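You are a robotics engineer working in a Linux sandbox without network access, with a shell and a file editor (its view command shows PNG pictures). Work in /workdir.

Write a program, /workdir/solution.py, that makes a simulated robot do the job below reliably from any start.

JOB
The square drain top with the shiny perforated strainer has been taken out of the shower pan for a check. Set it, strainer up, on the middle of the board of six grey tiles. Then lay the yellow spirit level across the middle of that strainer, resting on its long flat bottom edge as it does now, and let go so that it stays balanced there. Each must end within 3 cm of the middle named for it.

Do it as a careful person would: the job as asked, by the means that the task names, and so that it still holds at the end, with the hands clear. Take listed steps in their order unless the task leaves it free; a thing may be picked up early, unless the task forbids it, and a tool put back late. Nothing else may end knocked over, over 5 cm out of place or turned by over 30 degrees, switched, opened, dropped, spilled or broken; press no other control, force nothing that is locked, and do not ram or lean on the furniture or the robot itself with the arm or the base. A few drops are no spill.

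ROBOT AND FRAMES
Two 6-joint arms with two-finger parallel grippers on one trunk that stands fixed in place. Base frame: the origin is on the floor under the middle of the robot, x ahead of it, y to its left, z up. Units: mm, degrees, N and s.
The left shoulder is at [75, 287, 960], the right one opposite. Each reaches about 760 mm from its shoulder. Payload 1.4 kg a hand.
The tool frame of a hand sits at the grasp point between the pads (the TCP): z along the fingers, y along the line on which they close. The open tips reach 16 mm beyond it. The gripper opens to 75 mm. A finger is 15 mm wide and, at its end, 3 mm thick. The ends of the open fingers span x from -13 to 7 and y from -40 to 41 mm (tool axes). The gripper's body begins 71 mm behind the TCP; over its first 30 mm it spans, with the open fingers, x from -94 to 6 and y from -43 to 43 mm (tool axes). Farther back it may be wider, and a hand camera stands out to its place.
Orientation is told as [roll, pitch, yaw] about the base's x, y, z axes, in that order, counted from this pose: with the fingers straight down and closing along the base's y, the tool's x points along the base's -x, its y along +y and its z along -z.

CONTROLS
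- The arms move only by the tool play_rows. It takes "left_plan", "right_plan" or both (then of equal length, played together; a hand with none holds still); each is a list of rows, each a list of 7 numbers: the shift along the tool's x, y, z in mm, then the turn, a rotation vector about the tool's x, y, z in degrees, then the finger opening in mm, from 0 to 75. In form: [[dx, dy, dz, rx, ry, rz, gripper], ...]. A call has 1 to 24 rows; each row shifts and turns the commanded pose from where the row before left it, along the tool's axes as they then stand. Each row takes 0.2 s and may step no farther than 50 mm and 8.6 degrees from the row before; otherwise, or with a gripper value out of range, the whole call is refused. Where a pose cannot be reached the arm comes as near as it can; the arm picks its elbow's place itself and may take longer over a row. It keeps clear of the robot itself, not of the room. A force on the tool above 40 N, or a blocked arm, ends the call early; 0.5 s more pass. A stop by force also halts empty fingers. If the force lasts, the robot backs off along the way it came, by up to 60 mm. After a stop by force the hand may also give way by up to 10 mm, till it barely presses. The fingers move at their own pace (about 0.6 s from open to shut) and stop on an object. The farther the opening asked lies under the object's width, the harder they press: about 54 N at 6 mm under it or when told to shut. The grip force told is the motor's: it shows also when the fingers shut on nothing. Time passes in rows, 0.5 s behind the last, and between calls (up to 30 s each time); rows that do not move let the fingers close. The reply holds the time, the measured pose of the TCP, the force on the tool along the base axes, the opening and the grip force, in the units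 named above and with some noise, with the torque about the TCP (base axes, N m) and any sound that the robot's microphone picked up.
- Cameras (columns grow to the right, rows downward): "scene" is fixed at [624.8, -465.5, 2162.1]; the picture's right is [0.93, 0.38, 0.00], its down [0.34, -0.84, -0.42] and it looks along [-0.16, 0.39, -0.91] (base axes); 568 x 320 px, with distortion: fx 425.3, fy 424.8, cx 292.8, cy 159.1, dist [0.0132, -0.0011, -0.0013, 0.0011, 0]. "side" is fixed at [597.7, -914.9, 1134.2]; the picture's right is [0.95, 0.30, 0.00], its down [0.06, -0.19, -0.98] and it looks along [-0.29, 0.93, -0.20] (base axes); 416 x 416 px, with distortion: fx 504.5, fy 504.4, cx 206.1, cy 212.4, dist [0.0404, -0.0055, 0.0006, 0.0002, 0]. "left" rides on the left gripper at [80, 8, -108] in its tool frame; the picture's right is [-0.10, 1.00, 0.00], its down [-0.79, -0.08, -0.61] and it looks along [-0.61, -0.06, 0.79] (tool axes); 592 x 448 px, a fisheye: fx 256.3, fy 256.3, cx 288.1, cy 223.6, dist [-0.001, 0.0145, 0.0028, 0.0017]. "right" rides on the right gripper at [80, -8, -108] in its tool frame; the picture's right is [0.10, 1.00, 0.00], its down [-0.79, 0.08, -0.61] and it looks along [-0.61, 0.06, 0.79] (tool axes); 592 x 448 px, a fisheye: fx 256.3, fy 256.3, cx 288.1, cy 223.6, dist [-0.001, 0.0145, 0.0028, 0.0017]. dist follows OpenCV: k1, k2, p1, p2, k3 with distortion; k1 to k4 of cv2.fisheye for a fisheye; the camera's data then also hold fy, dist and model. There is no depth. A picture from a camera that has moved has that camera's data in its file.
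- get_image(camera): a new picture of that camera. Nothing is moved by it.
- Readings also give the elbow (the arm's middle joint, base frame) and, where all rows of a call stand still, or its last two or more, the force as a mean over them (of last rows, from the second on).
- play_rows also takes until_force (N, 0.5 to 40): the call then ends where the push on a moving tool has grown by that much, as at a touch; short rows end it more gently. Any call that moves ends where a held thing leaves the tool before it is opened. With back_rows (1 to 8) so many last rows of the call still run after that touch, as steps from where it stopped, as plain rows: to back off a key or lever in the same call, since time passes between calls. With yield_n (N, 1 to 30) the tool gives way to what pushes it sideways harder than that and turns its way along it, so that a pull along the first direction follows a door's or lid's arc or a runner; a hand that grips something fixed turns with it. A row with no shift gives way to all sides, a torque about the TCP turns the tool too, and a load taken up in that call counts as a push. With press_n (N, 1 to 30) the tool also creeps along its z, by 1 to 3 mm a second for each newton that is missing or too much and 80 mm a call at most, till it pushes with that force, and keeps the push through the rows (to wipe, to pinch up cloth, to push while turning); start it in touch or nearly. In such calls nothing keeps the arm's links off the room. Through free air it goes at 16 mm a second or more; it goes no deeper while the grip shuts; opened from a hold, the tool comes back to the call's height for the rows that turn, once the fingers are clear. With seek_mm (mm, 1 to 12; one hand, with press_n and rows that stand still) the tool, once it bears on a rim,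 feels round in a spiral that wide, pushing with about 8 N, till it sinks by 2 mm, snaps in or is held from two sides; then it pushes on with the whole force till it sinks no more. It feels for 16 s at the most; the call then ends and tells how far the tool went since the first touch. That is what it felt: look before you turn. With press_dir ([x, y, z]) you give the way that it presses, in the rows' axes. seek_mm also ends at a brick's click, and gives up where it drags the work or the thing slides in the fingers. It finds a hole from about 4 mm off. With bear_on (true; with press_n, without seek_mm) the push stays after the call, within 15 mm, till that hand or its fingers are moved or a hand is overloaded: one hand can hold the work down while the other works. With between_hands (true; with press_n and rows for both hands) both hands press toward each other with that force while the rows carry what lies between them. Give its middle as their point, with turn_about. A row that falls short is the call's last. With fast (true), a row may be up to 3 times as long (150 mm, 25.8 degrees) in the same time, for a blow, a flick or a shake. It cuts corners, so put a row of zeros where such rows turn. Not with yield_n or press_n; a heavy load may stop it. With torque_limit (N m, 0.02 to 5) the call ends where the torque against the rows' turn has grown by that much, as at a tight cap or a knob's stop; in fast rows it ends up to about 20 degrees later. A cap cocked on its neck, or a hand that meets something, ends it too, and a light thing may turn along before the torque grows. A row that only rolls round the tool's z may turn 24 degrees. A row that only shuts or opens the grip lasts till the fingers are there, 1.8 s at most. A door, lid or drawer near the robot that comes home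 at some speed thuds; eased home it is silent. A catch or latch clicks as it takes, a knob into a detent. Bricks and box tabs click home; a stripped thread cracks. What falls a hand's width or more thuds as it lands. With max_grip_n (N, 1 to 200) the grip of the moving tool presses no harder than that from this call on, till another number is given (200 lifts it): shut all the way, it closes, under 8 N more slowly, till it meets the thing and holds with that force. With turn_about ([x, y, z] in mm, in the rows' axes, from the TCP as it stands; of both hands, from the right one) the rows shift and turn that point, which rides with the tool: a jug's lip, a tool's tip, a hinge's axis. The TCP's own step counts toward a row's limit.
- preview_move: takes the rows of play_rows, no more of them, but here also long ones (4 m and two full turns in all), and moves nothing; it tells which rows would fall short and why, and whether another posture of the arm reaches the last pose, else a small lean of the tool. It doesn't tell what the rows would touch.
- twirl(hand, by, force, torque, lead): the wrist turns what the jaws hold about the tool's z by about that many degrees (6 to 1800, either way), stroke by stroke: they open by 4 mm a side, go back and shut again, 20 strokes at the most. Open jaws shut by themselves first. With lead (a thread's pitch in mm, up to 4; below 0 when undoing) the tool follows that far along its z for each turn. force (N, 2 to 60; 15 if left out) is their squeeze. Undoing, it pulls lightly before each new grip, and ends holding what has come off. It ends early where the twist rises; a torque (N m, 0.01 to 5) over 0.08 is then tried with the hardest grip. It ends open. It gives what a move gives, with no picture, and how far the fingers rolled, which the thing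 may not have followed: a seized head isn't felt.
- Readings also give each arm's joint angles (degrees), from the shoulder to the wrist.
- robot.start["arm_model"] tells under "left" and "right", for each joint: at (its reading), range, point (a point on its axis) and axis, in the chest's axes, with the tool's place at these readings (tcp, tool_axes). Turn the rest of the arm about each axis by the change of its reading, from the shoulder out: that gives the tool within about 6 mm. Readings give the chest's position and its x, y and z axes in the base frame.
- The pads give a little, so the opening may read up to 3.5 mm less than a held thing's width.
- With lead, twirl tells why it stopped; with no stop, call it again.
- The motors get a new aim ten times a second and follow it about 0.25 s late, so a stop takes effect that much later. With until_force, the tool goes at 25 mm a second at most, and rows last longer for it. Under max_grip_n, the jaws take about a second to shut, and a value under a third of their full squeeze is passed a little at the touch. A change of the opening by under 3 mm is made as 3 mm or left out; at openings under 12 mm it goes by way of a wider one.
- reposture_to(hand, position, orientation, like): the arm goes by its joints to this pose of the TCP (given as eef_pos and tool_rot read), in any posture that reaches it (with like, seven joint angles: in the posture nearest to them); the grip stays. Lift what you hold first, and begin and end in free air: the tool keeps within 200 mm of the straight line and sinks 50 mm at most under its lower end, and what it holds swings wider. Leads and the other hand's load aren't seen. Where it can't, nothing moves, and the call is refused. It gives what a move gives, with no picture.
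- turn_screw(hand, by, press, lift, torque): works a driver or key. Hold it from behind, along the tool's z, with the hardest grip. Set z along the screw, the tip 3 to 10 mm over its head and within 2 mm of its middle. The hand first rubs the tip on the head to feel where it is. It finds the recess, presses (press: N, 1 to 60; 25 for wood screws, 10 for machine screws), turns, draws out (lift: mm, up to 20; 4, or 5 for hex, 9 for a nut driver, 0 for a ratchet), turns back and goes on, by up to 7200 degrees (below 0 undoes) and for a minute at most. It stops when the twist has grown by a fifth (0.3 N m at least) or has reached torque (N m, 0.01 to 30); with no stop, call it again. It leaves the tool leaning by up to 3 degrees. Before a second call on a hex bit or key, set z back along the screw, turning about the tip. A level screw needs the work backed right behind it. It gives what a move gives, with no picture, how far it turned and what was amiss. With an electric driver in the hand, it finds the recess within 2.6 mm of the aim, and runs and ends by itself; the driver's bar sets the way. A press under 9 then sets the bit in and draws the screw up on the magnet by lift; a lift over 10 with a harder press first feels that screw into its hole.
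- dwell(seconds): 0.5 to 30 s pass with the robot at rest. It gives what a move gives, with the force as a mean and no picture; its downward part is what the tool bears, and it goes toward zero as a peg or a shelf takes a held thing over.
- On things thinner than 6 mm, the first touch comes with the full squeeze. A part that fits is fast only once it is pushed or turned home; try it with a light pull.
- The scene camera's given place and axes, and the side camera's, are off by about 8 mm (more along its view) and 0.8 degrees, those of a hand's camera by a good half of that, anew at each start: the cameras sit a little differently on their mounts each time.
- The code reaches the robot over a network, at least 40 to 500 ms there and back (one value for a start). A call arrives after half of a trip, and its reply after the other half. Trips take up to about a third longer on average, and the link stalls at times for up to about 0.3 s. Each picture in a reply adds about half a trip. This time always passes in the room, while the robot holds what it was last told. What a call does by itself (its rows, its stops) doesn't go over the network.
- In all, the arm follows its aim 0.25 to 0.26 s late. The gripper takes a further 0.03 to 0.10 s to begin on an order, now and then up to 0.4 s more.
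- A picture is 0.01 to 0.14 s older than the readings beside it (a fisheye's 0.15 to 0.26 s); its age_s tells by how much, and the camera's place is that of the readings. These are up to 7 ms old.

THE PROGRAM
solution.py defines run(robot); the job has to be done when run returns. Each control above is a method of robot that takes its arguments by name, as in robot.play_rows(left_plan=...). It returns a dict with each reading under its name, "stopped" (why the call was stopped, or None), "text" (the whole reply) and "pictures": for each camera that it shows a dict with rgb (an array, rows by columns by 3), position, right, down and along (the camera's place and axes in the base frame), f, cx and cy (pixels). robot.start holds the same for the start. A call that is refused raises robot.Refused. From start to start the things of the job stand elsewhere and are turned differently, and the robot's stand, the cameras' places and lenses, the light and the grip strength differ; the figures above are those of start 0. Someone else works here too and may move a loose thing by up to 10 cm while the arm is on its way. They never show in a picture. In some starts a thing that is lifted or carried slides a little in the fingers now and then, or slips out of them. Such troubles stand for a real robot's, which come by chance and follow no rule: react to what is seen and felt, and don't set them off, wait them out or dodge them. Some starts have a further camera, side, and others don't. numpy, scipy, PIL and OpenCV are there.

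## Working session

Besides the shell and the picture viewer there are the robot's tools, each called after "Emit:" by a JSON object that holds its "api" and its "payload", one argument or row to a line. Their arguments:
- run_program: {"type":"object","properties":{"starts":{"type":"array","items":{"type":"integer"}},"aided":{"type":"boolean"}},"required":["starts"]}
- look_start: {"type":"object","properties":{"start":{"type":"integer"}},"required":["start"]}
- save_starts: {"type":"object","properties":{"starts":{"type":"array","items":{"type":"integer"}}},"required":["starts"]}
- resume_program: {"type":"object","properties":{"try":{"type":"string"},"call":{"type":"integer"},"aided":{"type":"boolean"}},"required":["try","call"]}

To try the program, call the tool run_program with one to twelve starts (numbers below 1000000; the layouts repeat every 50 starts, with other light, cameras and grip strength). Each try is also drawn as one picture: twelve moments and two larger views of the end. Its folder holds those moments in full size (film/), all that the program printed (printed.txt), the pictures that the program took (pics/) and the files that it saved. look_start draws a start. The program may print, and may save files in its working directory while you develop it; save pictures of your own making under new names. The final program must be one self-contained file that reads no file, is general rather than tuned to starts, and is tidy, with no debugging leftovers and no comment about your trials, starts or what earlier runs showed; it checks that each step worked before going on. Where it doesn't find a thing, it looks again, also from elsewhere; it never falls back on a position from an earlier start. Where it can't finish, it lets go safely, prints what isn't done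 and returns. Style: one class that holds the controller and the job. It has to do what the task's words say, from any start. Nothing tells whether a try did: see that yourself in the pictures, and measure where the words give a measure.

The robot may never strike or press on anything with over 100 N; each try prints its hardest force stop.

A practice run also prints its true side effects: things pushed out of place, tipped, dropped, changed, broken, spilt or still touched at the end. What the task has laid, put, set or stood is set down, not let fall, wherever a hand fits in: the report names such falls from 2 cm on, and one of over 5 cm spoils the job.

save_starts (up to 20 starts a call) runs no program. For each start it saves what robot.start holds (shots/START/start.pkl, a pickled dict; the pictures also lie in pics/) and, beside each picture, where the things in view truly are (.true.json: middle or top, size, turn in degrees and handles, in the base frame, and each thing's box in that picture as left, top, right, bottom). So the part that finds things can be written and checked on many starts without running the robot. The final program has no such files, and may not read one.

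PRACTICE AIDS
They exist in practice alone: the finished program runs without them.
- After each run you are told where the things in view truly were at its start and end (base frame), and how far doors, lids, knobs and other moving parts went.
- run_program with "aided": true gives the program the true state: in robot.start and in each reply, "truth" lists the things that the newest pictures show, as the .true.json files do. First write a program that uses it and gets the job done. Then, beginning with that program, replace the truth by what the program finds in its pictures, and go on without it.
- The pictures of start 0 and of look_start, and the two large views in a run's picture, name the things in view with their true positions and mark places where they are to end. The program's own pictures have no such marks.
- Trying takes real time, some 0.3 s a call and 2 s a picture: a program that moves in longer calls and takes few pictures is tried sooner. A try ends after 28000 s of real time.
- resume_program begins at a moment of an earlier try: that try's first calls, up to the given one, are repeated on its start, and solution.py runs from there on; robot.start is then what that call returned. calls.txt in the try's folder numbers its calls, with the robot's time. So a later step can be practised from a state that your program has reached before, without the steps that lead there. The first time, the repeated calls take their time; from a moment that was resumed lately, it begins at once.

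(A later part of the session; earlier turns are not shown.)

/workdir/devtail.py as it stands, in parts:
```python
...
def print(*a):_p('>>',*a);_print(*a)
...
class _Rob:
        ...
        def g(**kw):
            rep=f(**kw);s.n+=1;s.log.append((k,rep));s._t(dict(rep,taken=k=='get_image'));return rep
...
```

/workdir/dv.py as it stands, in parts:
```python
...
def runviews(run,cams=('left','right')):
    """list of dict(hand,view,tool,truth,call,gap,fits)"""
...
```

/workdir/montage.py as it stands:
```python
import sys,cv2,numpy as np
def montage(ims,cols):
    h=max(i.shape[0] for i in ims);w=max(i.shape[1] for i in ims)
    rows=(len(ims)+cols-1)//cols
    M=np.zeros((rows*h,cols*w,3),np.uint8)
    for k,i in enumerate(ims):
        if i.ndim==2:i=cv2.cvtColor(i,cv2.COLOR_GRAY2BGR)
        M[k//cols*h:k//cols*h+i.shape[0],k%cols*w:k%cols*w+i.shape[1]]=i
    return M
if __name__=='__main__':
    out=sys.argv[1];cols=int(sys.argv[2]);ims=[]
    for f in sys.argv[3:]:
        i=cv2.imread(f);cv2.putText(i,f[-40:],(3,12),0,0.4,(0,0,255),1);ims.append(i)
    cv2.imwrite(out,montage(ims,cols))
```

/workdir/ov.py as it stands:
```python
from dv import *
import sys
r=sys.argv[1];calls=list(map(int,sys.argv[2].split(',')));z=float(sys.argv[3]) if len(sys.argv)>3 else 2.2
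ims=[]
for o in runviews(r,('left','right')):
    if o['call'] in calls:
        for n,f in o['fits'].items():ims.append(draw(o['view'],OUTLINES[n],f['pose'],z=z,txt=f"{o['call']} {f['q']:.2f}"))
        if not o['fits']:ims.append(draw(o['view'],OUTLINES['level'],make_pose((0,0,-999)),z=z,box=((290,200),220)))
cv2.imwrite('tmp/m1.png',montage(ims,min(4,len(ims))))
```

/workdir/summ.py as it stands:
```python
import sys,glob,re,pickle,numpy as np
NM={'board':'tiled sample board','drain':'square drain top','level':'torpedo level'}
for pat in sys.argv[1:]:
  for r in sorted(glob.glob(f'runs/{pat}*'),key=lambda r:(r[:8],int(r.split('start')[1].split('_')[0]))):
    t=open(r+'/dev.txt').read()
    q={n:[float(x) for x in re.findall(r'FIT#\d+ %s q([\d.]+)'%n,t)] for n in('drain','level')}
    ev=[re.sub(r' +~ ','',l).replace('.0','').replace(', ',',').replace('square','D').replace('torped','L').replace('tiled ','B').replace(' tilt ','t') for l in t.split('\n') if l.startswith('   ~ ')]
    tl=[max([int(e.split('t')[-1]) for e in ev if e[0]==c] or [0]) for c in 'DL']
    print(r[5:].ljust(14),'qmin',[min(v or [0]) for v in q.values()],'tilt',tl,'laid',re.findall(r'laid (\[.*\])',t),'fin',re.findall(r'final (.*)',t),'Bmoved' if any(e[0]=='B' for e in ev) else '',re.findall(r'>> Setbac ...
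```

Emit:
{"api": "run_program", "payload": {
  "starts": [50,53,55,60,65,68,72,73,76,77,78,79],
  "aided": true
}}

```text
start 50: the program ran to its end; ended at 240 s after 127 calls; force stops 0; side effects: none; picture: runs/013_start50/film.png
truly, at the start (base frame, mm): square drain top middle [530.0, -220.0, 829.0], turned -90.0 degrees; tiled sample board middle [481.0, 65.0, 812.0], turned 85.0 degrees; torpedo level middle [496.0, 420.0, 821.0], turned 0.0 degrees; cement board middle [480.0, -705.0, 806.0], turned -90.0 degrees; chrome strainer middle [530.0, -220.0, 856.0], turned -90.0 degrees
truly, at the end (base frame, mm): square drain top middle [484.0, 66.0, 852.0], turned -62.0 degrees; tiled sample board middle [481.0, 65.0, 812.0], turned 85.0 degrees; torpedo level middle [484.0, 65.0, 903.0], turned -29.0 degrees; cement board middle [480.0, -705.0, 806.0], turned -90.0 degrees; direction switch middle [436.0, -855.0, 827.0], slid to 0.0 (shut 0.0, open 14.0)
truly, parts that move: direction switch slides from 0 (shut) to 14 (open) mm: 0 at the start, 0 to 0 on the way, 0 at the end; clutch ring turns from 0 (shut) to 180 (open) degrees: 0 at the start, 0 to 0 on the way, 0 at the end; driver chuck turns from 0 (shut) to 360 (open) degrees: 0 at the start, 0 to 0 on the way, 0 at the end; gauge power button slides from 0 (shut) to 2 (open) mm: -0 at the start, -0 to -0 on the way, -0 at the end
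Setback: the drain does not sit in the fingers as it did.
Done: the drain top stands on the board, with the level across it.

start 53: the program ran to its end; ended at 178 s after 98 calls; force stops 0; side effects: none; picture: runs/013_start53/film.png
truly, at the start (base frame, mm): square drain top middle [580.0, -220.0, 829.0], turned -90.0 degrees; tiled sample board middle [485.0, 12.0, 812.0], turned 177.0 degrees; torpedo level middle [456.0, 303.0, 821.0], turned 0.0 degrees; cement board middle [530.0, -705.0, 806.0], turned -90.0 degrees; chrome strainer middle [580.0, -220.0, 856.0], turned -90.0 degrees
truly, at the end (base frame, mm): square drain top middle [490.0, 14.0, 852.0], turned -68.0 degrees; tiled sample board middle [485.0, 12.0, 812.0], turned 177.0 degrees; torpedo level middle [490.0, 13.0, 903.0], turned -33.0 degrees; cement board middle [530.0, -705.0, 806.0], turned -90.0 degrees
truly, parts that move: gauge power button slides from 0 (shut) to 2 (open) mm: -0 at the start, -0 to -0 on the way, -0 at the end
Done: the drain top stands on the board, with the level across it.

start 55: the program ran to its end; ended at 186 s after 98 calls; force stops 0; side effects: none; picture: runs/013_start55/film.png
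truly, at the start (base frame, mm): square drain top middle [480.0, -170.0, 829.0], turned -90.0 degrees; tiled sample board middle [397.0, 182.0, 812.0], turned -98.0 degrees; torpedo level middle [392.0, 477.0, 821.0], turned 0.0 degrees; cement board middle [430.0, -655.0, 806.0], turned -90.0 degrees; chrome strainer middle [480.0, -170.0, 856.0], turned -90.0 degrees; front right screw middle [310.0, -725.0, 798.0], turned -90.0 degrees; height block middle [625.0, -325.0, 806.0], turned -12.0 degrees; direction switch middle [386.0, -805.0, 827.0], slid to 0.0 (shut 0.0, open 14.0)
truly, at the end (base frame, mm): square drain top middle [395.0, 184.0, 852.0], turned -49.0 degrees; tiled sample board middle [397.0, 182.0, 812.0], turned -98.0 degrees; torpedo level middle [394.0, 184.0, 903.0], turned -16.0 degrees; cement board middle [430.0, -655.0, 806.0], turned -90.0 degrees; direction switch middle [386.0, -805.0, 827.0], slid to 0.0 (shut 0.0, open 14.0); cordless driver middle [370.0, -886.0, 826.0], turned 6.0 degrees; clutch ring middle [437.0, -829.0, 827.0], turned to 0.0 degrees (shut 0.0, open 180.0); driver chuck middle [470.0, -826.0, 827.0], turned to 0.0 degrees (shut 0.0, open 360.0); chrome strainer middle [395.0, 184.0, 880.0], turned -49.0 degrees
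truly, parts that move: direction switch slides from 0 (shut) to 14 (open) mm: 0 at the start, 0 to 0 on the way, 0 at the end; clutch ring turns from 0 (shut) to 180 (open) degrees: 0 at the start, 0 to 0 on the way, 0 at the end; driver trigger slides from 0 (shut) to 8 (open) mm: -0 at the start, -0 to -0 on the way, -0 at the end; driver chuck turns from 0 (shut) to 360 (open) degrees: 0 at the start, 0 to 0 on the way, 0 at the end; gauge power button slides from 0 (shut) to 2 (open) mm: -0 at the start, -0 to -0 on the way, -0 at the end
Done: the drain top stands on the board, with the level across it.

start 60: the program ran to its end; ended at 342 s after 154 calls; force stops 0; side effects: none; picture: runs/013_start60/film.png
truly, at the start (base frame, mm): square drain top middle [530.0, -220.0, 829.0], turned -90.0 degrees; tiled sample board middle [448.0, -18.0, 812.0], turned 179.0 degrees; torpedo level middle [416.0, 230.0, 821.0], turned 0.0 degrees; cement board middle [480.0, -705.0, 806.0], turned -90.0 degrees; chrome strainer middle [530.0, -220.0, 856.0], turned -90.0 degrees
truly, at the end (base frame, mm): square drain top middle [455.0, -13.0, 852.0], turned -63.0 degrees; tiled sample board middle [448.0, -18.0, 812.0], turned 179.0 degrees; torpedo level middle [457.0, -15.0, 903.0], turned -37.0 degrees; cement board middle [480.0, -705.0, 806.0], turned -90.0 degrees
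truly, parts that move: direction switch slides from 0 (shut) to 14 (open) mm: 0 at the start, 0 to 0 on the way, 0 at the end; drain collar turns from -2 (shut) to 2 (open) degrees: -0.9 at the start, -0.9 to -0.9 on the way, -0.9 at the end; thread seat turns from -2 (shut) to 2 (open) degrees: 0.7 at the start, 0.7 to 0.7 on the way, 0.7 at the end
Setback: the level is not where it was.
Setback: the level is not where it was.
Setback: the level is not where it was.
Done: the drain top stands on the board, with the level across it.

start 65: the program ran to its end; ended at 174 s after 98 calls; force stops 0; side effects: none; picture: runs/013_start65/film.png
truly, at the start (base frame, mm): square drain top middle [580.0, -170.0, 829.0], turned -90.0 degrees; tiled sample board middle [519.0, 86.0, 812.0], turned 77.0 degrees; torpedo level middle [545.0, 316.0, 821.0], turned 0.0 degrees; cement board middle [530.0, -655.0, 806.0], turned -90.0 degrees; direction switch middle [486.0, -805.0, 827.0], slid to 0.0 (shut 0.0, open 14.0)
truly, at the end (base frame, mm): square drain top middle [528.0, 92.0, 852.0], turned -69.0 degrees; tiled sample board middle [519.0, 86.0, 812.0], turned 77.0 degrees; torpedo level middle [528.0, 91.0, 903.0], turned -23.0 degrees; cement board middle [530.0, -655.0, 806.0], turned -90.0 degrees; direction switch middle [486.0, -805.0, 827.0], slid to 0.0 (shut 0.0, open 14.0); cordless driver middle [470.0, -886.0, 826.0], turned 6.0 degrees
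truly, parts that move: direction switch slides from 0 (shut) to 14 (open) mm: 0 at the start, 0 to 0 on the way, 0 at the end; gauge power button slides from 0 (shut) to 2 (open) mm: -0 at the start, -0 to -0 on the way, -0 at the end
Done: the drain top stands on the board, with the level across it.

start 68: the program ran to its end; ended at 189 s after 94 calls; force stops 0; side effects: none; picture: runs/013_start68/film.png
truly, at the start (base frame, mm): square drain top middle [480.0, -220.0, 829.0], turned -90.0 degrees; tiled sample board middle [375.0, 105.0, 812.0], turned 97.0 degrees; torpedo level middle [417.0, 362.0, 821.0], turned 0.0 degrees; chrome strainer middle [480.0, -220.0, 856.0], turned -90.0 degrees; cement board middle [430.0, -705.0, 806.0], turned -90.0 degrees; front right screw middle [310.0, -775.0, 798.0], turned -90.0 degrees; height block middle [625.0, -375.0, 806.0], turned -12.0 degrees
truly, at the end (base frame, mm): square drain top middle [375.0, 111.0, 852.0], turned -44.0 degrees; tiled sample board middle [375.0, 105.0, 812.0], turned 97.0 degrees; torpedo level middle [376.0, 110.0, 903.0], turned -34.0 degrees; cement board middle [430.0, -705.0, 806.0], turned -90.0 degrees; direction switch middle [386.0, -855.0, 827.0], slid to 0.0 (shut 0.0, open 14.0); cordless driver middle [370.0, -936.0, 826.0], turned 6.0 degrees; clutch ring middle [437.0, -879.0, 827.0], turned to 0.0 degrees (shut 0.0, open 180.0)
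truly, parts that move: direction switch slides from 0 (shut) to 14 (open) mm: 0 at the start, 0 to 0 on the way, 0 at the end; clutch ring turns from 0 (shut) to 180 (open) degrees: 0 at the start, 0 to 0 on the way, 0 at the end; driver chuck turns from 0 (shut) to 360 (open) degrees: 0 at the start, 0 to 0 on the way, 0 at the end; gauge power button slides from 0 (shut) to 2 (open) mm: -0 at the start, -0 to -0 on the way, -0 at the end
Done: the drain top stands on the board, with the level across it.

start 72: the program ran to its end; ended at 176 s after 96 calls; force stops 0; side effects: none; picture: runs/013_start72/film.png
truly, at the start (base frame, mm): square drain top middle [480.0, -270.0, 829.0], turned -90.0 degrees; tiled sample board middle [360.0, 3.0, 812.0], turned 80.0 degrees; torpedo level middle [401.0, 295.0, 821.0], turned 0.0 degrees; chrome strainer middle [480.0, -270.0, 856.0], turned -90.0 degrees; cement board middle [430.0, -755.0, 806.0], turned -90.0 degrees; height block middle [625.0, -425.0, 806.0], turned -12.0 degrees
truly, at the end (base frame, mm): square drain top middle [365.0, 6.0, 852.0], turned -48.0 degrees; tiled sample board middle [360.0, 3.0, 812.0], turned 80.0 degrees; torpedo level middle [365.0, 7.0, 903.0], turned -41.0 degrees; cement board middle [430.0, -755.0, 806.0], turned -90.0 degrees
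truly, parts that move: gauge power button slides from 0 (shut) to 2 (open) mm: -0 at the start, -0 to -0 on the way, -0 at the end; direction switch slides from 0 (shut) to 14 (open) mm: 0 at the start, 0 to 0 on the way, 0 at the end
Done: the drain top stands on the board, with the level across it.

start 73: the program ran to its end; ended at 200 s after 98 calls; force stops 0; side effects: none; picture: runs/013_start73/film.png
truly, at the start (base frame, mm): square drain top middle [530.0, -170.0, 829.0], turned -90.0 degrees; tiled sample board middle [436.0, 133.0, 812.0], turned -178.0 degrees; torpedo level middle [438.0, 468.0, 821.0], turned 0.0 degrees; cement board middle [480.0, -655.0, 806.0], turned -90.0 degrees; chrome strainer middle [530.0, -170.0, 856.0], turned -90.0 degrees; direction switch middle [436.0, -805.0, 827.0], slid to 0.0 (shut 0.0, open 14.0)
truly, at the end (base frame, mm): square drain top middle [440.0, 140.0, 852.0], turned -55.0 degrees; tiled sample board middle [436.0, 133.0, 812.0], turned -178.0 degrees; torpedo level middle [439.0, 142.0, 903.0], turned -24.0 degrees; cement board middle [480.0, -655.0, 806.0], turned -90.0 degrees; direction switch middle [436.0, -805.0, 827.0], slid to 0.0 (shut 0.0, open 14.0); cordless driver middle [420.0, -886.0, 826.0], turned 6.0 degrees; clutch ring middle [487.0, -829.0, 827.0], turned to 0.0 degrees (shut 0.0, open 180.0)
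truly, parts that move: direction switch slides from 0 (shut) to 14 (open) mm: 0 at the start, 0 to 0 on the way, 0 at the end; clutch ring turns from 0 (shut) to 180 (open) degrees: 0 at the start, 0 to 0 on the way, 0 at the end; driver trigger slides from 0 (shut) to 8 (open) mm: -0 at the start, -0 to -0 on the way, -0 at the end; driver chuck turns from 0 (shut) to 360 (open) degrees: 0 at the start, 0 to 0 on the way, 0 at the end; gauge power button slides from 0 (shut) to 2 (open) mm: -0 at the start, -0 to -0 on the way, -0 at the end
Done: the drain top stands on the board, with the level across it.

start 76: the program ran to its end; ended at 443 s after 222 calls; force stops 0; side effects: none; picture: runs/013_start76/film.png
truly, at the start (base frame, mm): square drain top middle [580.0, -270.0, 829.0], turned -90.0 degrees; tiled sample board middle [489.0, -15.0, 812.0], turned -32.0 degrees; torpedo level middle [486.0, 241.0, 821.0], turned 0.0 degrees; chrome strainer middle [580.0, -270.0, 856.0], turned -90.0 degrees; cement board middle [530.0, -755.0, 806.0], turned -90.0 degrees
truly, at the end (base frame, mm): square drain top middle [492.0, -15.0, 852.0], turned -59.0 degrees; tiled sample board middle [489.0, -15.0, 812.0], turned -32.0 degrees; torpedo level middle [499.0, -21.0, 903.0], turned -37.0 degrees; cement board middle [530.0, -755.0, 806.0], turned -90.0 degrees
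truly, parts that move: gauge power button slides from 0 (shut) to 2 (open) mm: -0 at the start, -0 to -0 on the way, -0 at the end
Setback: the level is not where it was.
Setback: the level is not where it was.
Setback: the level is not where it was.
Setback: the level is not where it was.
Setback: the level is not where it was.
Setback: the level is not where it was.
Setback: the level is not where it was.
Setback: the level is not where it was.
Done: the drain top stands on the board, with the level across it.

start 77: the program ran to its end; ended at 570 s after 254 calls; force stops 0; side effects: none; picture: runs/013_start77/film.png
truly, at the start (base frame, mm): square drain top middle [480.0, -170.0, 829.0], turned -90.0 degrees; tiled sample board middle [357.0, 68.0, 812.0], turned -2.0 degrees; torpedo level middle [399.0, 481.0, 821.0], turned 0.0 degrees; front left screw middle [310.0, -585.0, 798.0], turned -90.0 degrees; cement board middle [430.0, -655.0, 806.0], turned -90.0 degrees; chrome strainer middle [480.0, -170.0, 856.0], turned -90.0 degrees; front right screw middle [310.0, -725.0, 798.0], turned -90.0 degrees; height block middle [625.0, -325.0, 806.0], turned -12.0 degrees; direction switch middle [386.0, -805.0, 827.0], slid to 0.0 (shut 0.0, open 14.0)
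truly, at the end (base frame, mm): square drain top middle [361.0, 69.0, 852.0], turned -52.0 degrees; tiled sample board middle [357.0, 68.0, 812.0], turned -2.0 degrees; torpedo level middle [419.0, 506.0, 822.0], turned -1.0 degrees; cement board middle [430.0, -655.0, 806.0], turned -90.0 degrees; direction switch middle [386.0, -805.0, 827.0], slid to 0.0 (shut 0.0, open 14.0); cordless driver middle [370.0, -886.0, 826.0], turned 6.0 degrees; clutch ring middle [437.0, -829.0, 827.0], turned to 0.0 degrees (shut 0.0, open 180.0); driver chuck middle [470.0, -826.0, 827.0], turned to 0.0 degrees (shut 0.0, open 360.0)
truly, parts that move: direction switch slides from 0 (shut) to 14 (open) mm: 0 at the start, 0 to 0 on the way, 0 at the end; clutch ring turns from 0 (shut) to 180 (open) degrees: 0 at the start, 0 to 0 on the way, 0 at the end; driver trigger slides from 0 (shut) to 8 (open) mm: -0 at the start, -0 to -0 on the way, -0 at the end; driver chuck turns from 0 (shut) to 360 (open) degrees: 0 at the start, 0 to 0 on the way, 0 at the end; gauge power button slides from 0 (shut) to 2 (open) mm: -0 at the start, -0 to -0 on the way, -0 at the end
Setback: the drain top has been moved.
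Setback: the drain top has been moved.
Setback: the drain top has been moved.
Setback: the level is not where it was.
Setback: the drain top has been moved.
Setback: the level is not where it was.
Setback: the level is not where it was.
Setback: the level is not where it was.
Setback: the level is not where it was.
Setback: the drain top has been moved.
Setback: the level is not where it was.
Not done.

start 78: the program ran to its end; ended at 193 s after 95 calls; force stops 0; side effects: none; picture: runs/013_start78/film.png
truly, at the start (base frame, mm): square drain top middle [530.0, -220.0, 829.0], turned -90.0 degrees; tiled sample board middle [439.0, 62.0, 812.0], turned -163.0 degrees; torpedo level middle [387.0, 355.0, 821.0], turned 0.0 degrees; cement board middle [480.0, -705.0, 806.0], turned -90.0 degrees; chrome strainer middle [530.0, -220.0, 856.0], turned -90.0 degrees
truly, at the end (base frame, mm): square drain top middle [446.0, 66.0, 852.0], turned -53.0 degrees; tiled sample board middle [439.0, 62.0, 812.0], turned -163.0 degrees; torpedo level middle [445.0, 68.0, 903.0], turned -32.0 degrees; cement board middle [480.0, -705.0, 806.0], turned -90.0 degrees
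truly, parts that move: direction switch slides from 0 (shut) to 14 (open) mm: 0 at the start, 0 to 0 on the way, 0 at the end; gauge power button slides from 0 (shut) to 2 (open) mm: -0 at the start, -0 to -0 on the way, -0 at the end
Done: the drain top stands on the board, with the level across it.

start 79: the program ran to its end; ended at 216 s after 118 calls; force stops 0; side effects: none; picture: runs/013_start79/film.png
truly, at the start (base frame, mm): square drain top middle [580.0, -220.0, 829.0], turned -90.0 degrees; tiled sample board middle [447.0, 53.0, 812.0], turned 89.0 degrees; torpedo level middle [532.0, 242.0, 821.0], turned 0.0 degrees; cement board middle [530.0, -705.0, 806.0], turned -90.0 degrees; chrome strainer middle [580.0, -220.0, 856.0], turned -90.0 degrees
truly, at the end (base frame, mm): square drain top middle [451.0, 59.0, 852.0], turned -52.0 degrees; tiled sample board middle [447.0, 53.0, 812.0], turned 89.0 degrees; torpedo level middle [452.0, 58.0, 903.0], turned -32.0 degrees; cement board middle [530.0, -705.0, 806.0], turned -90.0 degrees
truly, parts that move: direction switch slides from 0 (shut) to 14 (open) mm: 0 at the start, 0 to 0 on the way, 0 at the end; gauge power button slides from 0 (shut) to 2 (open) mm: -0 at the start, -0 to -0 on the way, -0 at the end
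Setback: the level has slid in the fingers.
Setback: the left arm was stopped: stopped in row 1 (left hand): the held thing left the tool; the commanded pose is now the measured one.
Done: the drain top stands on the board, with the level across it.
```

```bash
cd /workdir && python summ.py 013 | cut -c1-120; cat > g.sh <<'EOF'
#!/bin/bash
# g.sh run pattern from,to
grep -hE "${2:-held|FIT|>>|~|plan}" runs/$1/dev.txt | sed -n "${3:-1,\$}p" | sed -E 's/ +/ /g; s/\[ /[/g; s/ \]/]/g; s/\.0\b//g; s/np.float64//g' | cut -c1-${4:-120}
EOF
chmod +x g.sh; ./g.sh 013_start76 'FIT.*level|>>|~ tor|plan' 3,22; echo; ./g.sh 013_start77 'FIT.*level|>>|~ tor|plan' 3,50; echo; ./g.sh 013_start50 '' 7,16
```

```text
013_start50    qmin [0.21, 0.44] tilt [8, 3] laid ['[ 0.3 -4.3 -1.2]'] fin ['1.11 0.8 3']  ['the drain does not sit in t
013_start53    qmin [0.4, 0.33] tilt [7, 2] laid ['[ 2.3 -2.4 -0.1]'] fin ['1.1 0.66 9']  []
013_start55    qmin [0.42, 0.48] tilt [7, 2] laid ['[-0.3 -2.6 -1.3]'] fin ['0.89 0.84 3']  []
013_start60    qmin [0.38, 0.26] tilt [4, 3] laid ['[ 3.2 -3.9 -0.2]'] fin ['1.14 0.83 11']  ['the level is not where it
013_start65    qmin [0.38, 0.44] tilt [3, 3] laid ['[ 1.8 -1.2  0.4]'] fin ['1.04 0.88 12']  []
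013_start68    qmin [0.4, 0.49] tilt [8, 3] laid ['[0.2 2.  5.3]'] fin ['1.03 0.86 12']  []
013_start72    qmin [0.38, 0.46] tilt [8, 3] laid ['[0.1 4.9 6.4]'] fin ['1.05 1.04 3']  []
013_start73    qmin [0.4, 0.53] tilt [8, 1] laid ['[ 2.  -0.3 -1.4]'] fin ['1.24 0.77 4']  []
013_start76    qmin [0.37, 0.3] tilt [7, 6] laid ['[ 3.3 -9.9  0.6]'] fin ['1.16 0.74 12']  ['the level is not where it 
013_start77    qmin [0.36, 0.18] tilt [9, 2] laid [] fin []  ['the drain top has been moved.', 'the drain top has been m
013_start78    qmin [0.43, 0.48] tilt [6, 2] laid ['[ 1.6  0.8 -0.5]'] fin ['0.94 0.81 8']  []
013_start79    qmin [0.41, 0.49] tilt [6, 3] laid ['[ 1.3 -0.9  1.3]'] fin ['0.87 0.68 8']  ['the level has slid in the 
 NOTE plan (3, 40)
 FIT#52 level q0.56 [474.8 241.9 787.5] yaw 2 up [4.5 -0.7] d [-30.6 8. -12.5] e [-9.4 0.6 -12.1]
 FIT#55 level q0.50 [486.2 242.5 786.5] yaw 2 up [4.2 -0.2] d [11.3 1.2 -1.] e [1.8 1.4 -13.1]
 FIT#58 level q0.48 [486.5 242. 787.9] yaw 2 up [4.2 -0.2] d [0.3 -0.2 1.4] e [2.1 0.9 -11.7]
 FIT#61 level q0.33 [488.3 244.9 787.8] yaw 3 up [4.3 -4.8] d [1.8 3.2 -0.1] e [3.9 2.1 -11.8]
>> Setback: the level is not where it was.
 NOTE plan (3, 40)
 FIT#67 level q0.56 [477.2 241.9 785.2] yaw 2 up [4.6 -0.6] d [-28.3 8. -14.8] e [-7.1 0.7 -14.4]
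 FIT#70 level q0.50 [486.2 242.6 786.9] yaw 2 up [4.3 -0.2] d [9. 1.2 1.8] e [1.8 1.5 -12.6]
 FIT#73 level q0.50 [486.4 242.1 788.2] yaw 2 up [4.2 0.1] d [0.2 -0.3 1.2] e [2. 1.1 -11.4]
 FIT#76 level q0.33 [487.8 244.3 788.3] yaw 2 up [4.3 -4.4] d [1.4 2.3 0.1] e [3.4 1.7 -11.3]
>> Setback: the level is not where it was.
 NOTE plan (4.186650041048681, 40)
 FIT#82 level q0.56 [477.4 244.9 785.6] yaw 2 up [4.5 -1.2] d [-28. 11. -14.4] e [-6.9 3.4 -14.]
 FIT#86 level q0.48 [486.1 243.1 787.7] yaw 2 up [4.3 -1.1] d [8.6 -0.8 2.1] e [1.7 1.7 -11.9]
 FIT#89 level q0.50 [486.7 240.9 784.8] yaw 2 up [4.2 -1.] d [0.6 -1.2 -2.9] e [2.3 -0.5 -14.7]
 FIT#92 level q0.32 [488. 242.8 787.7] yaw 2 up [4.4 -4.] d [1.3 2.7 2.8] e [3.6 0.3 -12.]
>> Setback: the level is not where it was.
 NOTE plan (5.9390730885587235, 40)
 FIT#98 level q0.55 [479.7 241. 782.3] yaw 2 up [4. 0.5] d [-25.8 7. -17.7] e [-4.8 0.1 -17.3]

 NOTE plan (7, 20)
 FIT#53 level q0.58 [395.6 464.6 793.6] yaw -1 up [3.1 2.8] d [29.3 1.1 -6.4] e [-2.2 -15.4 -5.9]
 FIT#58 level q0.57 [398.7 474. 795.7] yaw -1 up [3.1 1.1] d [3. 7.3 2.1] e [0.9 -6.6 -3.9]
 FIT#61 level q0.58 [398.7 474.3 795.7] yaw -1 up [2.9 1.8] d [0. -0.5 0.] e [0.8 -6. -3.8]
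 FIT#64 level q0.55 [401. 475.4 795.8] yaw -1 up [2.8 1.6] d [2.3 -0.3 0.2] e [3. -4.9 -3.7]
>> Setback: the drain top has been moved.
 ~ torped [404, 486, 822] 0 tilt 0
 NOTE plan (7, 20)
 FIT#86 level q0.59 [400.8 469.4 794.1] yaw -1 up [3. 2.9] d [29.9 -2.1 -5.9] e [-2.1 -15.5 -6.5]
 FIT#91 level q0.59 [404.3 478.6 796.] yaw -1 up [3.1 1.1] d [3.6 7. 1.9] e [1.5 -6.9 -4.5]
 FIT#94 level q0.59 [404.1 479.4 795.7] yaw -1 up [2.8 1.6] d [-0.2 -0.1 -0.3] e [1.2 -6. -4.8]
 FIT#97 level q0.56 [406.6 480.2 796.] yaw -1 up [2.6 2.] d [2.5 -0.4 0.3] e [3.6 -5. -4.5]
 ~ torped [405, 487, 822] 0 tilt 2
>> Setback: the drain top has been moved.
 ~ torped [407, 490, 822] 0 tilt 0
 NOTE plan (8.964414469784348, 30)
 FIT#117 level q0.59 [404.2 473.8 792.6] yaw -1 up [2.9 2.8] d [29.4 1.9 -7.4] e [-1.7 -15.1 -7.9]
 FIT#121 level q0.60 [407.9 482.8 793.9] yaw -1 up [2.8 0.9] d [3.7 6.8 1.4] e [2. -6.9 -6.6]
 FIT#124 level q0.58 [407.3 483.7 794.1] yaw -1 up [2.8 1.8] d [-0.6 0.2 0.2] e [1.3 -5.6 -6.4]
 FIT#127 level q0.51 [409.8 484.9 794.5] yaw -1 up [2.5 2.1] d [2.5 -0.2 0.5] e [3.8 -4.3 -6.]
>> Setback: the drain top has been moved.
 ~ torped [412, 497, 822] 0 tilt 0
 NOTE plan (10.50335191818781, 25)
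 FIT#150 level q0.23 [263.9 470.4 785.] yaw 7 up [-1.3 -4.] d [24.4 0.3 -15.] e [-148.6 -28.1 -15.5]
>> Setback: the level is not where it was.
 NOTE plan (7, 20)
 FIT#157 level q0.59 [409. 479.8 794.2] yaw -1 up [2.9 3.] d [30. -0.6 -5.8] e [-2. -16.1 -6.4]
 FIT#162 level q0.59 [411.5 489.9 796.2] yaw -1 up [3. 1.3] d [2.6 7.9 2.1] e [0.7 -6.6 -4.3]
 FIT#166 level q0.57 [411.9 490.1 796.] yaw -1 up [2.7 1.6] d [0.3 -0.9 -0.3] e [0.9 -6.4 -4.6]
 FIT#169 level q0.56 [413.8 491.1 796.] yaw -1 up [2.7 2.4] d [2. -0.1 0.] e [2.9 -5. -4.6]
 FIT#171 level q0.53 [414.4 491.1 796.5] yaw -1 up [2.7 2.5] d [0.5 -1.8 0.5] e [3.4 -5. -4.1]
>> Setback: the drain top has been moved.
 ~ torped [414, 500, 821] 0 tilt 0
 NOTE plan (13.646497488160513, 20)
 FIT#192 level q0.21 [281.2 473.4 782.9] yaw 8 up [2.4 0.8] d [41.5 -0.6 -17.1] e [-131.9 -26.3 -16.6]
>> Setback: the level is not where it was.
 NOTE plan (9.648547875784171, 25)
 FIT#199 level q0.21 [262.8 473.3 788.5] yaw 7 up [-1.2 -3.7] d [23.2 -0.8 -11.5] e [-151.7 -28.1 -11.]
>> Setback: the level is not where it was.
 NOTE plan (11.655078160466612, 30)
 FIT#206 level q0.21 [269.2 472.5 791.9] yaw 7 up [1.8 -0.2] d [29.9 -1.8 -8.1] e [-144.1 -27.6 -7.6]
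>> Setback: the level is not where it was.
 NOTE plan (12.453172910933159, 30)
 FIT#213 level q0.18 [194.4 458.4 798.7] yaw 12 up [0.4 -3.7] d [-45.3 -15.6 -1.3] e [-219.4 -43. -0.8]
>> Setback: the level is not where it was.
 NOTE plan (14.173625139062278, 20)
 FIT#220 level q0.59 [410. 484.1 794.2] yaw -1 up [3. 3.2] d [30.9 0.3 -5.8] e [-2.8 -14.7 -5.4]
 FIT#225 level q0.60 [413.4 492. 796.6] yaw -1 up [2.8 1.7] d [3.4 5.5 2.5] e [0.5 -7.4 -2.9]

 FIT#18 drain q0.47 [530.3 -219.3 797.] yaw 78 up [-0.4 1.5] d [0.8 -0.2 -0.3] e [0. 1.5 -3.]
 ~ square [532, -217, 867] -91 tilt 8
 FIT#23 drain q0.21 [527.6 -225.7 841.9] yaw 78 up [-4.1 1.3] d [-2. -6.8 -3.4] e [-6.4 -8.1 3.8]
>> Setback: the drain does not sit in the fingers as it did.
 ~ square [536, -216, 829] -93 tilt 0
 NOTE plan ((8.415786007025325), (75, 5))
 NOTE plan ((1.2334759693827237), (45, 8))
 FIT#38 drain q0.45 [539. -213. 798.1] yaw 77 up [-0.7 0.8] d [1.3 2.2 -1.9] e [2.6 3.4 -1.9]
 FIT#41 drain q0.46 [534.4 -218.2 798.3] yaw 75 up [-0.3 1.8] d [-4.5 -5.3 0.2] e [-1.7 -1.3 -1.7]
 FIT#44 drain q0.53 [534.5 -214.5 797.4] yaw 76 up [-0.9 1.9] d [0.1 3.7 -0.9] e [-2. 2.4 -2.6]
```

```bash
cd /workdir && python ov.py 013_start76 55,58,61 2 && cp tmp/m1.png tmp/a.png && python ov.py 013_start50 18,23 2 && cp tmp/m1.png tmp/c1.png && grep -E "match|SURV" runs/013_start77/dev.txt | sed -E 's/ +/ /g' | cut -c1-150| sed -n '1,24p'; python - <<'EOF'
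from dv import *
O=runviews('013_start77',('scene',))
print([o['call'] for o in O])
ims=[cv2.resize(o['view']['rgb'][20:300,150:470,::-1].astype(np.uint8),None,fx=1.3,fy=1.3) for o in O if 40<o['call']<150][:6]
a=cv2.imread('tmp/a.png');c=cv2.imread('tmp/c1.png')
cv2.imwrite('tmp/m2.png',montage(ims,3));cv2.imwrite('tmp/m1.png',np.hstack([a,c[:,320:]]))
EOF
```

```text
 NOTE match level 0.99 [378. 468. 830.]
 NOTE match drain 0.84 [ 462. -174. 810.]
 NOTE match board 0.98 [344. 64. 800.]
SURVEY board 0.00 [344. 64. 800.] 178 e[-13. -4.] drain 0.00 [ 465.6 -175.9 800. ] 80 e[-14.4 -5.9] level 0.00 [386.9 476.6 800. ] 0 e[-12.1 -4.4]
 NOTE match level 0.99 [378. 468. 830.]
 NOTE match drain 0.61 [352. 66. 810.]
 NOTE match board 0.72 [344. 64. 800.]
 NOTE match level 0.94 [338. 436. 830.]
 NOTE match drain 1.03 [352. 74. 810.]
 NOTE match board 0.53 [341. 82. 800.]
SURVEY board 0.00 [341. 82. 800.] 178 e[-16. 14.] drain 0.00 [343.7 83.3 823.5] 28 e[-17.3 14.3] level 0.00 [366.3 463.4 800. ] 0 e[-32.7 -17.6]
 NOTE match level 1.0 [382. 472. 830.]
 NOTE match drain 0.61 [352. 66. 810.]
 NOTE match board 0.72 [344. 64. 800.]
 NOTE match level 0.93 [342. 440. 830.]
 NOTE match drain 1.08 [352. 74. 810.]
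 NOTE match board 0.51 [341. 82. 800.]
SURVEY board 0.00 [341. 82. 800.] 178 e[-16. 14.] drain 0.00 [343.7 83.2 823.5] 28 e[-17.3 14.2] level 0.00 [370.8 471.6 800. ] -3 e[-33.2 -14.4]
 NOTE match level 1.0 [386. 476. 830.]
 NOTE match drain 0.61 [352. 66. 810.]
 NOTE match board 0.73 [344. 64. 800.]
 NOTE match level 0.92 [342. 444. 830.]
 NOTE match drain 1.0 [352. 74. 810.]
 NOTE match board 0.52 [341. 79. 800.]
[3, 35, 48, 66, 81, 99, 112, 129, 145, 152, 173, 187, 194, 201, 208, 215, 233, 248]
```

View /workdir/tmp/m1.png

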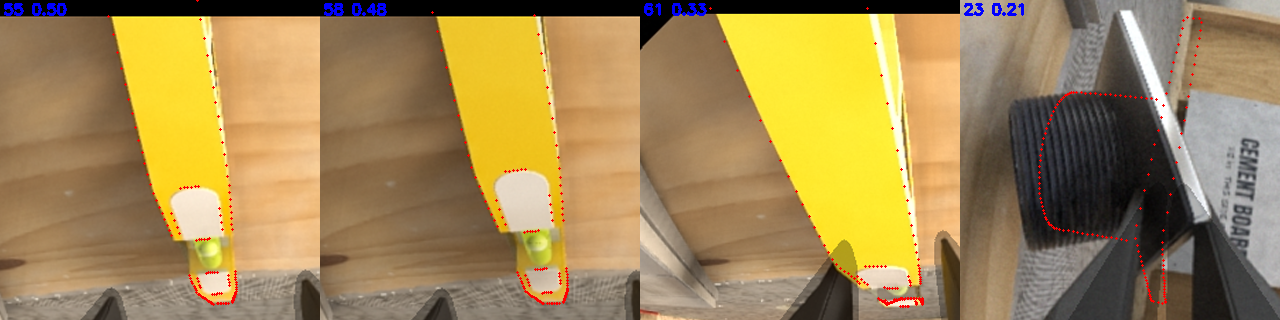

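View /workdir/tmp/m2.png

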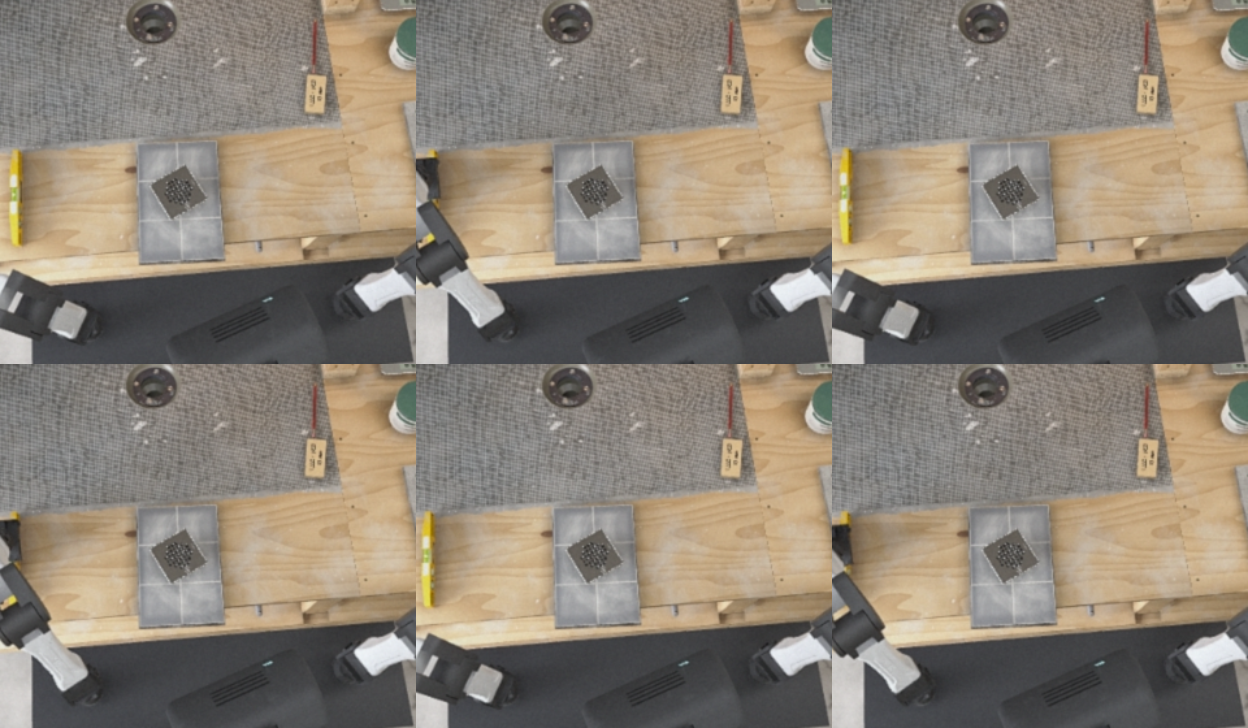

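```bash
cd /workdir && cat > t25.py <<'EOF'
import glob,re,sys,numpy as np
for r in sorted(glob.glob(f'runs/{sys.argv[1]}*')):
    t=open(r+'/dev.txt').read()
    lean=re.findall(r'plan \(([^,]*), (\d+)\)\n',t)
    X=[(int(m[3].split()[2]),np.abs(eval(m[2])).max()) for m in re.findall(r'#(\d+) t\S+ l n\d+ .* gap (2\d\S*) F (\[.*?\]) q \[(.*)\]',t)]
    if X:print(r[5:],[l[1] for l in lean][-1],'elbow',min(X),'Fmax',max(x[1] for x in X))
EOF
python t25.py 013; python t25.py 011
```

```text
013_start50 25 elbow (59, np.float64(2.7)) Fmax 11.8
013_start53 35 elbow (76, np.float64(9.9)) Fmax 11.0
013_start55 20 elbow (103, np.float64(4.0)) Fmax 13.7
013_start60 35 elbow (77, np.float64(1.9)) Fmax 9.1
013_start65 25 elbow (55, np.float64(6.1)) Fmax 13.1
013_start68 20 elbow (99, np.float64(5.4)) Fmax 11.1
013_start72 20 elbow (81, np.float64(7.3)) Fmax 8.7
013_start73 20 elbow (82, np.float64(6.0)) Fmax 10.5
013_start76 40 elbow (71, np.float64(6.1)) Fmax 11.7
013_start77 25 elbow (97, np.float64(4.9)) Fmax 7.3
013_start78 20 elbow (71, np.float64(6.5)) Fmax 10.9
013_start79 20 elbow (60, np.float64(8.3)) Fmax 9.3
011_start12 20 elbow (115, np.float64(6.0)) Fmax 9.4
011_start18 20 elbow (90, np.float64(4.7)) Fmax 18.5
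011_start19 20 elbow (20, np.float64(11.3)) Fmax 32.4
011_start20 20 elbow (66, np.float64(6.6)) Fmax 9.8
011_start21 20 elbow (101, np.float64(5.2)) Fmax 15.4
011_start22 20 elbow (73, np.float64(4.8)) Fmax 20.4
011_start23 20 elbow (87, np.float64(4.8)) Fmax 8.4
011_start24 20 elbow (86, np.float64(5.2)) Fmax 12.7
011_start25 20 elbow (80, np.float64(4.1)) Fmax 9.1
011_start26 25 elbow (42, np.float64(5.3)) Fmax 11.9
011_start28 20 elbow (64, np.float64(3.9)) Fmax 11.2
```

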